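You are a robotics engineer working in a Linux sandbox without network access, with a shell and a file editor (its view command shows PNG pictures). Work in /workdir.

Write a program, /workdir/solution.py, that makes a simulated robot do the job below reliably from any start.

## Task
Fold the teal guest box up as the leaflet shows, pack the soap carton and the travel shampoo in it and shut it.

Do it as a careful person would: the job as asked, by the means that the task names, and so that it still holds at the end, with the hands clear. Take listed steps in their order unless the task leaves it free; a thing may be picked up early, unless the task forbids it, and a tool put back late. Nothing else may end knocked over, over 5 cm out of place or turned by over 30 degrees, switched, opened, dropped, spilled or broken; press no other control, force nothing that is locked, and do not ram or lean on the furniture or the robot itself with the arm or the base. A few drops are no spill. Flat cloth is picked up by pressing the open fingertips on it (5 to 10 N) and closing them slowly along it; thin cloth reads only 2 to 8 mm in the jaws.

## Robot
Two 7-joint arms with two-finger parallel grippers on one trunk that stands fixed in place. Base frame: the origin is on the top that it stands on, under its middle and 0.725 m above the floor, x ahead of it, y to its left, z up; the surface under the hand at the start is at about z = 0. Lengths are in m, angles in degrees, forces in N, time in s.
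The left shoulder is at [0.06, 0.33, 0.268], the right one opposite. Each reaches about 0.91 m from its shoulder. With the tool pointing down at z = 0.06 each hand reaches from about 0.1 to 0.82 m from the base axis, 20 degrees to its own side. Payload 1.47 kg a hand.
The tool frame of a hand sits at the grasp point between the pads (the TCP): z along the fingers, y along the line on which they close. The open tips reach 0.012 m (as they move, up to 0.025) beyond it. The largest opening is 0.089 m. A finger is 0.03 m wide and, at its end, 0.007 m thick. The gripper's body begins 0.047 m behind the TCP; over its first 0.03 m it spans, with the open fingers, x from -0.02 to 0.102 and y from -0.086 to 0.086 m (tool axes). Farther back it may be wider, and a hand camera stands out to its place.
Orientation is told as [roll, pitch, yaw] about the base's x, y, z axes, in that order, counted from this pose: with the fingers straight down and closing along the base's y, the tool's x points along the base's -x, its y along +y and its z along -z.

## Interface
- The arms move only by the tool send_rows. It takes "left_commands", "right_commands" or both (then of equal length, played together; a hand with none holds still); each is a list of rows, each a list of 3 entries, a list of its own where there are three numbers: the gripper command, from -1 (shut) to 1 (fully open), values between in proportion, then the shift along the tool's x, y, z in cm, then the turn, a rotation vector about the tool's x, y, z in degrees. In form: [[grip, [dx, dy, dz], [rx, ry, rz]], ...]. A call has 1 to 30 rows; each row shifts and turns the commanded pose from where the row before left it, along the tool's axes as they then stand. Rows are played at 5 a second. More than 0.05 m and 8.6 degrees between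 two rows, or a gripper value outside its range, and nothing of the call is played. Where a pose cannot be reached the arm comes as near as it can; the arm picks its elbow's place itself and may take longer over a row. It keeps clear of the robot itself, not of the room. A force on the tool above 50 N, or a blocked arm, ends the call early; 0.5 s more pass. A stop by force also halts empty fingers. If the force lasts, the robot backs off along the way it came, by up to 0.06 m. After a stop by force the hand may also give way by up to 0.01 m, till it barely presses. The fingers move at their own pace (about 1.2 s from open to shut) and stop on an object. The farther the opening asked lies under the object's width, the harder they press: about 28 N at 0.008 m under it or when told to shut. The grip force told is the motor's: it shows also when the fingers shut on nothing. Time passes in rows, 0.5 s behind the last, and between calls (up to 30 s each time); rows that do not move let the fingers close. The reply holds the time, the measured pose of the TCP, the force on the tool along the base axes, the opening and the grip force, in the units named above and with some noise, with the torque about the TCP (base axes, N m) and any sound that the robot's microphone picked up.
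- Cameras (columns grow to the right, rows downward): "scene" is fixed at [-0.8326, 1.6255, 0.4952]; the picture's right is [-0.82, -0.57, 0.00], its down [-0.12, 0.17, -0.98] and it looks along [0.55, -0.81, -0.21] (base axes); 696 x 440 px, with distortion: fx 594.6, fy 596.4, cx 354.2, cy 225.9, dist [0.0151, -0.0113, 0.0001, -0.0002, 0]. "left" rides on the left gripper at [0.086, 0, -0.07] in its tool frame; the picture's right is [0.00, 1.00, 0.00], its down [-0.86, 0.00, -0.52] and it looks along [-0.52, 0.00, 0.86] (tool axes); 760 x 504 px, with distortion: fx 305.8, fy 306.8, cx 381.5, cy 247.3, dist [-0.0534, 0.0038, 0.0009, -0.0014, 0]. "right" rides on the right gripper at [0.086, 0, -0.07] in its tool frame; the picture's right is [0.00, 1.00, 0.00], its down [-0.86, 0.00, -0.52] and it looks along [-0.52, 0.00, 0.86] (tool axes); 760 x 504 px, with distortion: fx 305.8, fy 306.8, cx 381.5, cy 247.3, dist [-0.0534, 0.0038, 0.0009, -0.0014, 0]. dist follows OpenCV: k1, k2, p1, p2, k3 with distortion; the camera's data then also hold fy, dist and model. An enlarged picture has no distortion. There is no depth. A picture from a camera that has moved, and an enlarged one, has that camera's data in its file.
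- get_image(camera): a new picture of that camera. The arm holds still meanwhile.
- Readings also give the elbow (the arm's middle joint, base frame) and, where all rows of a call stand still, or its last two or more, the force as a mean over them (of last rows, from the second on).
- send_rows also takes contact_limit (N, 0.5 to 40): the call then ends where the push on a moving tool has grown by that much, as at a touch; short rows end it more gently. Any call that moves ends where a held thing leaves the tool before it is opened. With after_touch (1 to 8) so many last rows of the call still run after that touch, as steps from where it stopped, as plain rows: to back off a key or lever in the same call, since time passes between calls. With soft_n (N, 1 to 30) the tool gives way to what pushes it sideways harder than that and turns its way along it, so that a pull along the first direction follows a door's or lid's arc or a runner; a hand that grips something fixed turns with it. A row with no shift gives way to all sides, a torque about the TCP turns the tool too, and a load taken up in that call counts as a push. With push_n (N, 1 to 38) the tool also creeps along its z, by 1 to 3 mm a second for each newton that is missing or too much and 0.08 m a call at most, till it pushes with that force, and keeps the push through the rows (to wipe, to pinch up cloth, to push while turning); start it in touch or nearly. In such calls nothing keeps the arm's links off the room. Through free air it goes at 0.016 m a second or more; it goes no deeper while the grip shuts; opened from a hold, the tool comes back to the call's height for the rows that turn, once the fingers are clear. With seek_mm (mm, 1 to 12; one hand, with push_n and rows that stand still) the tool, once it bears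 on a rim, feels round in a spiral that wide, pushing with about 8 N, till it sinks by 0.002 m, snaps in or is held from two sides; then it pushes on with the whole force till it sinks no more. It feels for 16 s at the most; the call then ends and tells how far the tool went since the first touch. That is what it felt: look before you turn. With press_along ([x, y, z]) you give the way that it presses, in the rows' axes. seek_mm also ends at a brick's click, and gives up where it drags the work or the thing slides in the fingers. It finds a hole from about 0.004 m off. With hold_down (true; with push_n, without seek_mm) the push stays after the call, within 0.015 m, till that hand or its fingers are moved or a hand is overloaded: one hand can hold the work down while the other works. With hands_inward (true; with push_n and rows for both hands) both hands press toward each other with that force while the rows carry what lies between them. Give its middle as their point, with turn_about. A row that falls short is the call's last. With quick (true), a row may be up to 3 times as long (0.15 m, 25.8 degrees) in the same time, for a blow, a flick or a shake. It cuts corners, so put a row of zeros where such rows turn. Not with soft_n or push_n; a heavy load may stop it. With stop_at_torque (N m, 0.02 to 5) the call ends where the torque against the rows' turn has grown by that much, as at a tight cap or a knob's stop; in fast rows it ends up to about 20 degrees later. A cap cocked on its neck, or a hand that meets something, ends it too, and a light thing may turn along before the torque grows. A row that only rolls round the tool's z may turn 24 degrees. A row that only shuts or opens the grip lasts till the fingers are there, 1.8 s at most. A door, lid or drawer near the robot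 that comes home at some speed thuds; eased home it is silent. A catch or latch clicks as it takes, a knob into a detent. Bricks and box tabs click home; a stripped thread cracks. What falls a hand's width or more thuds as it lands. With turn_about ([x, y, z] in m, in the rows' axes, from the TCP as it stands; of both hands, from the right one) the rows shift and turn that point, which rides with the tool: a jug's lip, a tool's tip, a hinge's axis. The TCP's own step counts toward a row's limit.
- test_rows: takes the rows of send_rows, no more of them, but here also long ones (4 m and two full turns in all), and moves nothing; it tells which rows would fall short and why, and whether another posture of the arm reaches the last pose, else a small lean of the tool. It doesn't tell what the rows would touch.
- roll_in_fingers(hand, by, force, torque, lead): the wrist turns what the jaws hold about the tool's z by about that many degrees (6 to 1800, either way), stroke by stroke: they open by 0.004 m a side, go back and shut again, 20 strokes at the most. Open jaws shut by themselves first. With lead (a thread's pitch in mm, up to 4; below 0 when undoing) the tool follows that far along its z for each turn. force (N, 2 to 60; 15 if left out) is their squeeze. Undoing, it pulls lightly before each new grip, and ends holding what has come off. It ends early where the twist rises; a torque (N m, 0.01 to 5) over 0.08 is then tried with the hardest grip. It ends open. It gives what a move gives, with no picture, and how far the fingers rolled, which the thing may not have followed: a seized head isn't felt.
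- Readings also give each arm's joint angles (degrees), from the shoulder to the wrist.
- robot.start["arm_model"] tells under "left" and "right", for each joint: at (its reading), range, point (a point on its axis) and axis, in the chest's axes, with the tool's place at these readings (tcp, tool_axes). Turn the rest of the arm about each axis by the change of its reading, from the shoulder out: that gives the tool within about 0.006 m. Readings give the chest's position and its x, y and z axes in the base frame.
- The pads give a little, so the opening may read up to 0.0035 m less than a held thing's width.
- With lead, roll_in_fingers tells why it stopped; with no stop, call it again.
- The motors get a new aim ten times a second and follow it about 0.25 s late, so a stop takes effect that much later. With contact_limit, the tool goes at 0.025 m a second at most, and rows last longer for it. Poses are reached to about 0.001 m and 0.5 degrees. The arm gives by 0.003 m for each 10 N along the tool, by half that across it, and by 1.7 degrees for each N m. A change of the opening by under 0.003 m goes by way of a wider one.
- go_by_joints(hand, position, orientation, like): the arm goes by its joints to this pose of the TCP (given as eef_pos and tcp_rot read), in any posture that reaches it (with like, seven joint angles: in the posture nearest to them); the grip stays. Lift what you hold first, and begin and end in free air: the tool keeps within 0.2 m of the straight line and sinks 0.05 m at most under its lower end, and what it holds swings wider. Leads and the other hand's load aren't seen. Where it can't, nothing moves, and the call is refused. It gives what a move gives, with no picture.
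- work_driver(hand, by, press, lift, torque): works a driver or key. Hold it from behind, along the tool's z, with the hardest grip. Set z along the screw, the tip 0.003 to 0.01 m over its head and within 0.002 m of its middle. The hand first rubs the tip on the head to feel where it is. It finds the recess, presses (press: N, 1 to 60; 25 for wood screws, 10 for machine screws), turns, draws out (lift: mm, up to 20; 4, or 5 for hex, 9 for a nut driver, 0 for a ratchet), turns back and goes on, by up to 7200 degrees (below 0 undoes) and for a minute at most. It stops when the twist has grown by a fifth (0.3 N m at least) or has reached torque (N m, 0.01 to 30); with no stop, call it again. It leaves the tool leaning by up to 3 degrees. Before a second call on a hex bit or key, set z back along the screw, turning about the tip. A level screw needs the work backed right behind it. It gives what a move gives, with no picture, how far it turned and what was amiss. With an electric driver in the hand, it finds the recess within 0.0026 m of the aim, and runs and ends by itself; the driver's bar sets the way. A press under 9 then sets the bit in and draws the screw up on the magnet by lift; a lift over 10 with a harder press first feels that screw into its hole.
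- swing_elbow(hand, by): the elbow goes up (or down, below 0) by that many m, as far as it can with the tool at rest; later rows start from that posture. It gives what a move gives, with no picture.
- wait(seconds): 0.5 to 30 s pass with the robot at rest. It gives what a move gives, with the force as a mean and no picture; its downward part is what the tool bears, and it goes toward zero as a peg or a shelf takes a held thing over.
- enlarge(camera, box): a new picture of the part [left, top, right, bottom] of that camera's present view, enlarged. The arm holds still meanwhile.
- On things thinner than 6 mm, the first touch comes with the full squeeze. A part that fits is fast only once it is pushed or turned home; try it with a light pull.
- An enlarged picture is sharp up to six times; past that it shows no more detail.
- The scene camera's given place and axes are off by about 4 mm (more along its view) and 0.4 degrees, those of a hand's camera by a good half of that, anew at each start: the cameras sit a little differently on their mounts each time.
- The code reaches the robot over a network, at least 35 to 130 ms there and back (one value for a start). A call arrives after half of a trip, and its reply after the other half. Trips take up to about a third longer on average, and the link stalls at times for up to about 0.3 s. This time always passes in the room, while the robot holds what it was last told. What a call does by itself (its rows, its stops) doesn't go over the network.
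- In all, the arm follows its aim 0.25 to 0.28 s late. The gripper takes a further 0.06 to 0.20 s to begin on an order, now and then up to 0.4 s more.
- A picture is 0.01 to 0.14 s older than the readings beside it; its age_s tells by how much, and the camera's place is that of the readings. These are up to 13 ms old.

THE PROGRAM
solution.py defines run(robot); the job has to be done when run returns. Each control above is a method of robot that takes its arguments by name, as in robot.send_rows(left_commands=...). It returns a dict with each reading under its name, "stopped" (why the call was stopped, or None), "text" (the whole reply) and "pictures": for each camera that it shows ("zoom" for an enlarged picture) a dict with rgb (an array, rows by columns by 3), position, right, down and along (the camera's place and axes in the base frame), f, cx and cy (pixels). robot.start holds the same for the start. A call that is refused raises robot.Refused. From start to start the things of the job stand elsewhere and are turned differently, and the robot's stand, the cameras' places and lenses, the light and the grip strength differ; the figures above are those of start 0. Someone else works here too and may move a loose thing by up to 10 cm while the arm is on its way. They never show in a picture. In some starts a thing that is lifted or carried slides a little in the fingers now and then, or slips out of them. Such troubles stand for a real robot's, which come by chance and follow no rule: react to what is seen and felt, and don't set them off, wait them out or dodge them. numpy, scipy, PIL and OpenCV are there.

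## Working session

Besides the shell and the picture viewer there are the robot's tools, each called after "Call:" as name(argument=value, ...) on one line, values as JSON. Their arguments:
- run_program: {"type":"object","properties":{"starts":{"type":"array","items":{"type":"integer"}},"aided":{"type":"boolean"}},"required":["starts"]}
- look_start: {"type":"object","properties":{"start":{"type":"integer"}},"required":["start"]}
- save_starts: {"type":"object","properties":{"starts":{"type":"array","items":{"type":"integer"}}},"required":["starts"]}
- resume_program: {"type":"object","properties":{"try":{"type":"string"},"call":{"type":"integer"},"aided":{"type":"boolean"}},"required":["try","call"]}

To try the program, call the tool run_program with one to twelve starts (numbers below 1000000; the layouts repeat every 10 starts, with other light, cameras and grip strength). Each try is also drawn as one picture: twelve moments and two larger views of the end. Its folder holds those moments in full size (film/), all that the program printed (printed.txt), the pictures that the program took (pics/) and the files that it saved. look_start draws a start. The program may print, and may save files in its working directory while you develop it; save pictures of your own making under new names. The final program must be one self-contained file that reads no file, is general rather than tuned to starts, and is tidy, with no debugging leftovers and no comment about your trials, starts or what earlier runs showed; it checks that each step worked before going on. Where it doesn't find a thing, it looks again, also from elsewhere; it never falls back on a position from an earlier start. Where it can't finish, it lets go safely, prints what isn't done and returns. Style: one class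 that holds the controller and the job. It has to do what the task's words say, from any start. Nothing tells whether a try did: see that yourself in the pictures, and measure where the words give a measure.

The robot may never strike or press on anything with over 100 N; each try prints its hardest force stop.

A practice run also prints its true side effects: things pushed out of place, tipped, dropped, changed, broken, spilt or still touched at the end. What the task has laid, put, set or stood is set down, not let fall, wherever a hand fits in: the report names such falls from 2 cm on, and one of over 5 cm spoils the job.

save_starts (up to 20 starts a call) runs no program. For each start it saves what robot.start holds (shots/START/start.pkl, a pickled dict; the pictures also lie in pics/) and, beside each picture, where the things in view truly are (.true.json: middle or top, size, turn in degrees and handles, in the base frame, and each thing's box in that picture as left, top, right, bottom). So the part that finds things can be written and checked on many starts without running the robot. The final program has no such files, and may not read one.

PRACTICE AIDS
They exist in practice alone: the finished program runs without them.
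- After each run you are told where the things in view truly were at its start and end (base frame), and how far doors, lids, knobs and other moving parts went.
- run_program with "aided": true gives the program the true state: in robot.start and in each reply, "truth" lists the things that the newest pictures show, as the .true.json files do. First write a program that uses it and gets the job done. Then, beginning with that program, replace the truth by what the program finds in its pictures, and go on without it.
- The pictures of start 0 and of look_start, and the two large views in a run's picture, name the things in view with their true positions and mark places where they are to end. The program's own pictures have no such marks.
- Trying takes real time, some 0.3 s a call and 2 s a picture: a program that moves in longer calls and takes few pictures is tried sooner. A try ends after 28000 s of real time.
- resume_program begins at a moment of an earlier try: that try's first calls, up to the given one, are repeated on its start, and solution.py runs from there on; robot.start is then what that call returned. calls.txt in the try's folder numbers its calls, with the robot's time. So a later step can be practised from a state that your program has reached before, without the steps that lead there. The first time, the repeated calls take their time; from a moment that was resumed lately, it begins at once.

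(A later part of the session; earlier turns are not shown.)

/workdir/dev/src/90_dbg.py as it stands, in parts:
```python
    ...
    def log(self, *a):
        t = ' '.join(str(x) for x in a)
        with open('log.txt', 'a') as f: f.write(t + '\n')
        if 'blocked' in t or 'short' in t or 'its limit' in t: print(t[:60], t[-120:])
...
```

View /tmp/a.png

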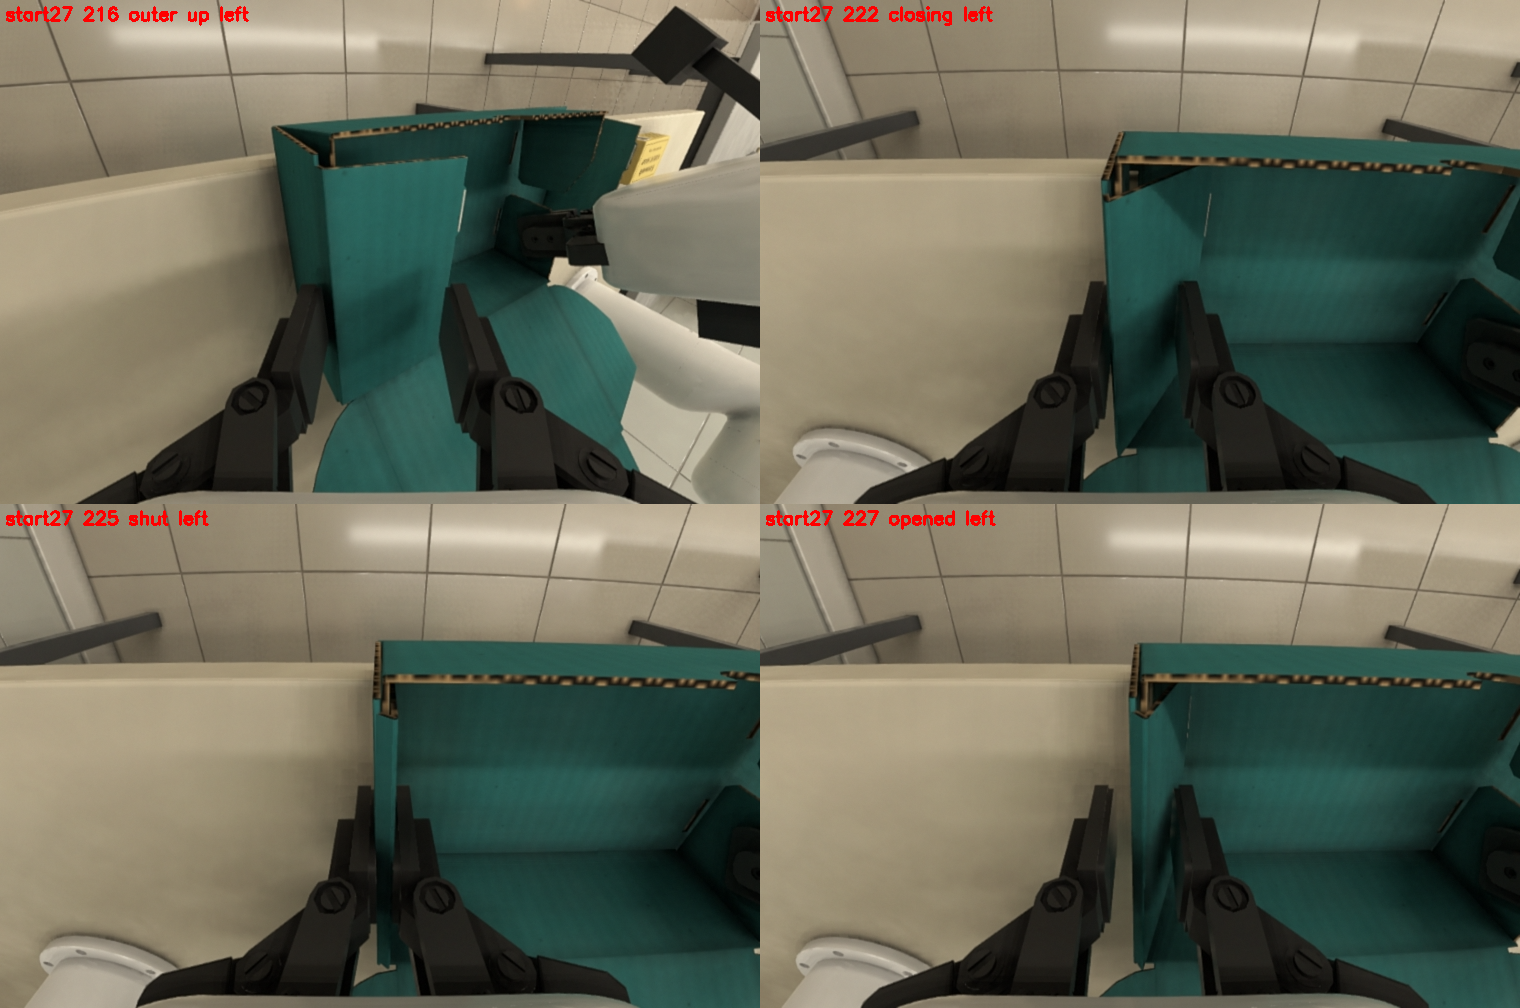

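```bash
cd /workdir; cat > dev/lg.sh <<'EOF'
#!/bin/bash
# lg.sh RUN FROM TO [grep -v pattern]; env J=1 keeps joints, P=1 keeps p
L=/workdir/runs/$1/log.txt
awk -v a=$2 -v b=$3 '{s=$0; if(s ~ /^ *[\[<][0-9]/){sub(/^ *[\[<]/,"",s); n=s+0} if(n>=a&&n<=b)print}' $L | if [ -z "$P" ]; then sed 's/p=\[[^]]*\] //'; else sed 's/ b=\[[^]]*\]//'; fi | if [ -z "$J" ]; then sed 's/ j=\[[^]]*\]//'; else cat; fi | sed 's/<once//; s/<repeat//; s/<set_up_walls//; s/^\[\([0-9]*\) [0-9]*s\]/\1/; s/  */ /g; s/, /,/g; s/\[ /[/g; s/ \]/]/g' | grep -v "${4:-ZZZ}" | cut -c1-${W:-170}
EOF
P=1 J=1 dev/lg.sh 034_start4 12 25 | grep -v '^ <[0-9]' | head -30; echo; P=1 J=1 dev/lg.sh 034_start3 398 412 | cut -c1-210| grep -v '^ <[0-9]'; grep -B3 -A3 refused runs/034_start3/log.txt | sed 's/ b=\[[^]]*\] e=[^F]*F=\[[^]]*\]//' | cut -c1-150 | head -12
```

```text
13 rise<travel<survey l p=[0.29 0.141 0.261] e=[-0.3 1.1 1.1]/0 F=[-0.3,0.1,0.1] w=88.6 j=[36 -36 3 141 2 75 128] 
 <route left [0.001]
14 by_joints<travel<survey l p=[0.29 0.48 0.26] e=[0.4 0.3 -0.1]/0 F=[-0.1,-0.8,0.0] w=88.6 j=[-33 -41 0 144 0 76 -33] 
 <pick shampoo right 1 -42
16 travel<pick r p=[0.291 -0.14 0.21] e=[0.5 0.4 0.3]/0 F=[0.7,0.7,0.8] w=72.0 j=[-3 -43 35 147 24 72 107] 
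 <route right [0.001]
 <refused right [0.084 -0.207 0.1]
18 by_joints<travel<pick r p=[0.29 -0.3 0.2] e=[-0.1 -0.4 -0.2]/0 F=[0.4,0.6,0.1] w=72.0 j=[-3 -52 9 158 7 73 0] 
 <refused right [0.084 -0.207 0.1]
 <pick shampoo right -1 -42
 <route right [0.001]
 <refused right [0.084 -0.207 0.1]
21 by_joints<travel<pick r p=[0.29 -0.3 0.2] e=[-0.1 -0.2 -0.2]/0 F=[-0.4,1.6,0.0] w=72.0 j=[-3 -52 9 158 7 73 0] 
 <refused right [0.084 -0.207 0.1]
 <pick shampoo left 1 -42
23 travel<park<make_room r p=[0.29 -0.25 0.119] e=[0.3 -0. -0.8]/0 F=[0.0,-0.4,-0.2] w=72.0 j=[-19 -51 39 165 34 63 82] 
24 travel<pick l p=[0.093 -0.163 0.109] e=[8.7 44.2 9.1]/12 F=[-0.2,0.1,-0.5] w=71.8 j=[53 23 19 111 33 65 -127] left hand out of reach,approached as far as the arm can: 
25 travel<pick l p=[0.094 -0.163 0.102] e=[10.3 43.5 9.]/12 F=[0.0,0.2,-0.4] w=71.8 j=[53 24 19 111 33 64 -128] 
Traceback (most recent call last):
 File "solution.py",line 1262,in run
 f(); j.log(' <%d> DONE' % j.robot.n,what); last = what
 ~^^
 File "solution.py",line 1000,in clear_place
 self.repeat(lambda: self.put_aside(name,*self.pick(name)[:2]),lambda: not self.in_the_way(name),
 ~~~~~~~~~~~^^^^^^^^^^^^^^^^^^^^^^^^^^^^^^^^^^^^^^^^^^^^^^^^^^^^^^^^^^^^^^^^^^^^^^^^^^^^^^^^^^^^^^^
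 File "solution.py",line 1145,in repeat
 raise GiveUp(trouble)
<run_path>.GiveUp: the shampoo could not be put aside

398 travel<pick<pack_one r p=[0.173 -0.505 0.099] e=[-0.2 -0. -0.8]/0 F=[-0.5,-0.4,-0.4] w=71.5 j=[-74 -53 21 175 20 58 83] 
 <route right [0.001]
399 by_joints<travel<pick r p=[0.166 -0.51 0.1] e=[0. -0.1 -0.2]/0 F=[0.3,0.8,-0.1] w=71.5 j=[-88 -57 34 173 32 63 74] 
400 travel<pick<pack_one r p=[0.166 -0.51 0.092] e=[-0.1 0.5 0.6]/0 F=[-0.3,0.0,-0.2] w=71.5 j=[-88 -56 35 174 33 61 74] 
402 rise<recover r p=[0.166 -0.509 0.099] e=[0.3 0.1 -1.]/0 F=[0.1,0.1,0.1] w=71.5 j=[-88 -58 34 174 32 63 74] 
 <pick shampoo right 1 0
403 travel<pick<pack_one r p=[0.194 -0.576 0.09] e=[-0.6 1.8 -1.5]/0 F=[-0.3,0.1,0.3] w=71.5 j=[-98 -33 40 162 29 48 73] 
405 pick<pack_one r p=[0.195 -0.578 0.011] e=[0.4 0.2 -0.2]/0 F=[0.3,1.0,0.1] w=71.5 j=[-106 -12 51 166 25 24 77] 
406 set_gap<pick<pack_one r p=[0.195 -0.579 0.011] e=[0.2 -0.7 -0.3]/0 F=[-0.9,0.2,0.1] w=42.1 j=[-105 -14 50 166 26 26 76] 
407 rise<pick<pack_one r p=[0.195 -0.579 0.049] e=[0.1 -0.8 -1.4]/0 F=[-0.5,0.2,-0.1] w=42.1 j=[-102 -26 46 164 30 38 73] 
408 by_joints<true_up<rise r p=[0.195 -0.577 0.05] e=[-0.1 0.6 0.3]/0 F=[0.5,-0.1,-1.0] w=42.1 j=[-99 -26 43 164 29 38 74] 
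409 rise<travel<set_down r p=[0.196 -0.576 0.09] e=[1.1 1.7 -0.2]/0 F=[-1.2,-0.6,-1.3] w=42.1 j=[-97 -34 39 162 28 49 74] 
410 by_joints<true_up<rise r p=[0.195 -0.578 0.091] e=[0.2 -0.2 0.6]/0 F=[-0.4,-0.2,-0.3] w=42.1 j=[-95 -33 37 162 26 49 75] 
 <route right [0.001]
411 by_joints<travel<set_down r p=[0.383 -0.334 0.102] e=[81.2 -259.9 12.3]/69 F=[-0.1,-1.8,0.4] w=31.4 j=[-19 -21 18 155 11 45 62] ght hand): the held thing left the too
 <pick shampoo right 1 0
412 travel<pick<pack_one r p=[0.192 -0.577 0.091] e=[-2.9 0.9 0.2]/0 F=[-0.5,0.6,-0.1] w=71.7 j=[-63 -27 2 164 1 43 94] 
[18 32s] travel<park<make_room l p=[0.288 0.249 0.119] w=89.0 j=[ -6 -45  28 167  23  56  91] 
[19 33s] travel<pick<repeat r p=[ 0.29 -0.48  0.26] w=81.8 j=[-33 -41   0 144   0  77 -33] 
   <route right [0.001]
   <refused right [0.096 0.171 0.1  ]
[21 35s] by_joints<travel<pick r p=[ 0.29 -0.3   0.2 ] w=81.8 j=[  7 -51   0 159   0  72   7] 
   <refused right [0.096 0.171 0.1  ]
   <pick soap left -1 -42
[23 38s] travel<pick<repeat l p=[0.288 0.25  0.119] w=82.0 j=[ -6 -45  27 167  23  57  91] 
   <route left [0.045, 0.082, 0.044, 0.086, 0.029, 0.088, 0.011]
```

```bash
cd /workdir; grep -h CROWD runs/034*/log.txt | sed 's/ b=\[[^]]*\] e=[^F]*F=\[[^]]*\]//' | awk '{match($0,/CROWD[0-9]+=[0-9.]+/); v=substr($0,RSTART,RLENGTH); split(v,a,"="); if(a[2]>0.014) print}' | cut -c1-150 | head -20; echo; dev/lg.sh 034_start0 34 38; dev/lg.sh 034_start0 57 61;  dev/lg.sh 034_start0 206 213; dev/lg.sh 034_start1 203 205
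```

```text
[82 127s] by_joints<travel<fold_flap r p=[ 0.143 -0.046  0.086] w=0.0 CROWD0=0.066 j=[ 104  -28  -33  160  -21   45 -176] 
[83 128s] by_joints<travel<fold_flap r p=[ 0.142 -0.046  0.076] w=0.0 CROWD0=0.061 j=[ 110  -27  -40  161  -25   43 -173] 
[96 149s] lever<fold_flap<raise_a_handle r p=[ 0.145 -0.008  0.043] w=0.0 CROWD0=0.036 j=[ 120  -21  -57  165  -41   20 -163] 
[97 150s] lever<fold_flap<raise_a_handle r p=[ 0.142 -0.051  0.038] w=0.0 CROWD0=0.041 j=[ 122  -24  -56  163  -35   36 -167] 
[102 159s] fold_flap<raise_a_handle<repeat r p=[ 0.142 -0.046  0.075] w=0.0 CROWD0=0.072 j=[ 126  -36  -57  160  -41   50 -161] 
[106 161s] rise<carry<raise_a_handle r p=[ 0.143 -0.045  0.08 ] w=0.0 CROWD0=0.073 j=[ 126  -37  -56  159  -40   51 -161] 
[107 162s] by_joints<true_up<rise r p=[ 0.143 -0.047  0.079] w=0.0 CROWD0=0.071 j=[ 125  -36  -55  159  -39   50 -162] 
[108 165s] rise<travel<park r p=[ 0.142 -0.046  0.101] w=0.0 CROWD0=0.080 j=[ 124  -39  -51  158  -37   55 -162] 
[109 173s] by_joints<travel<park r p=[ 0.172 -0.087  0.114] w=0.0 CROWD0=0.029 j=[ 20 -48  46 161  37  62 129] 
[110 174s] by_joints<travel<park r p=[ 0.202 -0.128  0.118] w=0.0 CROWD0=0.029 j=[ 16 -52  40 164  34  64 120] 
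[280 447s] fold_flap<once<repeat r p=[ 0.205 -0.141  0.076] w=0.0 CROWD0=0.019 j=[ 16 -42  39 168  34  55 114] 
[281 448s] by_joints<true_up<fold_flap r p=[ 0.207 -0.141  0.076] w=0.0 CROWD0=0.017 j=[ 15 -41  39 168  34  54 114] 
[317 506s] by_joints<travel<pinch r p=[ 0.213 -0.068  0.095] w=34.5 CROWD1=0.015 j=[ 23 -43  55 165  28  40  51] 
[237 392s] pinch<raise_back<set_up_walls l p=[0.197 0.159 0.026] w=34.9 CROWD3=0.027 j=[102 -57 -66 175 -69  60 -76] 
[238 395s] set_gap<grip_card<pinch l p=[0.197 0.158 0.028] w=2.0 CROWD3=0.026 j=[102 -57 -66 175 -69  60 -76] 
[239 399s] raise_back<set_up_walls l p=[0.224 0.161 0.039] w=2.0 CROWD3=0.065 j=[ 118  -66  -96  144  -39   78 -110] 
[245 410s] set_gap<let_go<raise_back l p=[0.224 0.161 0.039] w=35.5 CROWD3=0.065 j=[ 118  -66  -96  143  -39   78 -110] 
[246 411s] let_go<raise_back<set_up_walls l p=[0.263 0.164 0.085] w=35.5 CROWD3=0.065 j=[ 119  -65  -90  135  -33   86 -112] 
[247 412s] rise<raise_back<set_up_walls l p=[0.262 0.164 0.121] w=35.5 CROWD3=0.068 j=[ 117  -65  -84  134  -30   90 -111] 
[249 417s] travel<pinch<lift_side l p=[0.262 0.163 0.12 ] w=40.0 CROWD3=0.068 j=[ 117  -65  -84  134  -30   90 -111] 

 <34> check_box<drag: box=[0.079,0.174,0.001] yaw=-95.0 tilt=0
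35 drag<raise_a_handle l b=[1.1 139.3 10.9] e=[-0.8 -1. -1.]/0 F=[0.2,0.7,0.1] w=88.7 
36 touch_down<drag<raise_a_handle l b=[-0. 140.4 2.2] e=[0.4 -0. 5.2]/0 F=[1.5,-0.1,-0.1] w=88.7 row 5 (left hand): touch
37 drag<raise_a_handle l b=[0.9 140.3 2.2] e=[0.2 72.6 5.]/0 F=[0.0,0.4,1.4] w=88.7 row 3 (left hand): the force on the tool passed its limit at 50 N 
38 rise<drag<raise_a_handle l b=[-47.3 136.7 101.1] e=[0.6 -1.6 1.1]/0 F=[-0.7,-0.1,0.5] w=88.7 
57 touch_down<hold_down<fold_flap l b=[-21.8 81. 1.7] e=[-1. 0.4 4.7]/0 F=[0.5,0.1,1.7] w=0.0 row 4 (left hand): touch
58 hold_down<fold_flap<raise_a_handle l b=[-21.7 81.2 1.3] e=[-0.8 0.3 -0.4]/0 F=[-3.3,5.9,18.6] w=0.0 
59 fold_flap<raise_a_handle r b=[163.8 80.3 6.2] e=[-1.6 0.3 0.2]/0 F=[0.6,0.2,-0.2] w=0.0 
60 touch_down<lever<fold_flap r b=[164.5 80.8 -0.4] e=[-1.2 -0.4 1.6]/0 F=[0.9,-0.2,0.5] w=0.0 row 3 (right hand): the force on the tool passed its limit at 50 N 
61 press_against<lever<fold_flap r b=[161.2 80.6 -0.1] e=[-1.4 0.4 0.3]/0 F=[-0.3,-1.2,0.0] w=0.0 
206 rise<travel<hold_down r b=[-129.3 -5.5 89.8] e=[-1.5 -0.3 -0.2]/0 F=[-0.4,-0.7,-0.2] w=0.0 
207 travel<hold_down<fold_flap r b=[-62.7 82.8 8.] e=[-0.8 -1.2 0.]/0 F=[1.3,0.3,-1.0] w=0.0 
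208 touch_down<hold_down<fold_flap r b=[-61.9 81.5 1.7] e=[0.5 -0.4 4.7]/0 F=[-0.1,0.6,-0.5] w=0.0 row 4 (right hand): touch
209 hold_down<fold_flap r b=[-56.7 78.3 1.8] e=[3.7 4.8 0.1]/1 F=[0.2,-0.9,5.6] w=0.0 row 5 (right hand): the force on the tool passed its limit at 56 N 
210 hold_down<fold_flap r b=[-55. 77.7 1.2] e=[0.6 1.7 -0.6]/0 F=[-4.8,-12.3,36.4] w=0.0 
211 fold_flap l b=[164.7 82.8 5.6] e=[-0.8 0.7 -0.4]/0 F=[0.1,0.4,0.4] w=0.0 
212 fold_flap l b=[78.1 81.7 26.2] e=[0.3 6.9 13.1]/0 F=[0.5,0.7,0.2] w=0.0 row 17 (right hand): the force on the tool passed its limit at 51 N 
213 fold_flap l b=[163.7 82.6 76.3] e=[-0.6 -0.3 0.3]/0 F=[0.4,-1.0,-0.2] w=0.0 
203 fold_flap r b=[-231.6 1.2 6.1] e=[-1.2 -0.1 0.1]/0 F=[0.7,0.1,0.5] w=0.0 
204 fold_flap r b=[-217.9 0. 15.3] e=[1.5 -86.1 11.1]/1 F=[1.0,0.5,0.3] w=0.0 row 4 (left hand): the force on the tool passed its limit at 50 N 
205 fold_flap r b=[-233.3 0.9 75.2] e=[-0.8 -1.8 -0.8]/0 F=[-0.1,-0.3,0.0] w=0.0 
```

```bash
cd /workdir; grep -rh -i 'posture\|would' runs/0[0-2]*/printed.txt | cut -c1-420 | awk '!s[substr($0,length($0)-40)]++' | head -8; grep -n 'test_rows' -B3 -A8 dev/lib.py | head -40; grep -l 'CROWD0=0.066' runs/034*/log.txt; grep -l 'CROWD3=0.065' runs/034*/log.txt
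```

```text
0.2 -0.25 right hand would fall short: row 2 (row 2: joint 2, 4 at its end (1 is at the shoulder); short by 0.031 m and 0.0 degrees; another posture of the arm reaches the last pose)
0.2 -0.33 right hand would fall short: row 1, 2 (row 1: the arm would meet the robot's body; short by 0.049 m and 0.0 degrees; no clear posture reaches the last pose from here; it does with the tool turned by [-21.0, 21.0, 0.0] degrees about the base axes)
0.12 0.0 right hand would fall short: row 2 (row 2: the arm would meet the robot's body; short by 0.01 m and 0.0 degrees; no clear posture reaches the last pose from here; it does with the tool turned by [-11.0, 11.0, 0.0] degrees about the base axes)
[12 31s]  l p=[0.201 0.18  0.002] b=[-7.5 -4.7  1.8] e=[  1.1 -19.6   0. ]/0 F=[0.9, 0.0, 4.2] w=0.1 j=[-27  24  77]  left hand out of reach, approached as far as the arm can: row 19 (row 19: the arm would meet the robot's body; s
[10 29s]  l p=[0.2   0.179 0.002] b=[11.4 -5.4  1.6] e=[ -0.  -21.1  -0.3]/0 F=[-1.8, -1.1, 8.1] w=30.1 j=[-27  27  75]  left hand out of reach, approached as far as the arm can: row 19 (row 19: the arm would meet the robot's body
[11 29s]  l p=[0.201 0.176 0.002] b=[-25.7 -10.7   1.7] e=[  1.2 -23.8  -0.3]/0 F=[-3.1, -2.9, 9.9] w=0.1 j=[-26  25  31]  left hand out of reach, approached as far as the arm can: row 19 (row 19: the arm would meet the robot's bo
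    self.by_joints(hand, above, self.best_posture(hand, [above] + ahead)[1])
                                         orientation=orientation.tolist(), like=posture.tolist())
102-    for w in wps:
103-        p,R=w[:2]
104-        rows.append([b.grip[h],[float(x) for x in 100*R0.T@(p-p0)],[float(x) for x in Rot.from_matrix(R0.T@R).as_rotvec(degrees=True)]]); p0,R0=p,R
105:    return b.r.test_rows(**{h+'_commands':rows})['text']
runs/034_start0/log.txt
runs/034_start1/log.txt
```

```bash
cd /workdir; ls; ls dev dev/src; wc -l dev/src/*.py
```

```text
dev
pics
runs
shots
solution.py
start0
dev:
base.py
build.py
cam.py
e.py
ed.py
fake.py
kin.py
lg.sh
lib.py
mk.sh
off.py
sheet.py
src
src_033
src_033b

dev/src:
00_head.py
10_arms.py
20_card.py
30_look.py
40_flat.py
50_walls.py
60_items.py
70_lid.py
80_job.py
90_dbg.py
  145 dev/src/00_head.py
  316 dev/src/10_arms.py
   51 dev/src/20_card.py
   36 dev/src/30_look.py
  276 dev/src/40_flat.py
   90 dev/src/50_walls.py
  105 dev/src/60_items.py
  112 dev/src/70_lid.py
   32 dev/src/80_job.py
   87 dev/src/90_dbg.py
 1250 total
```

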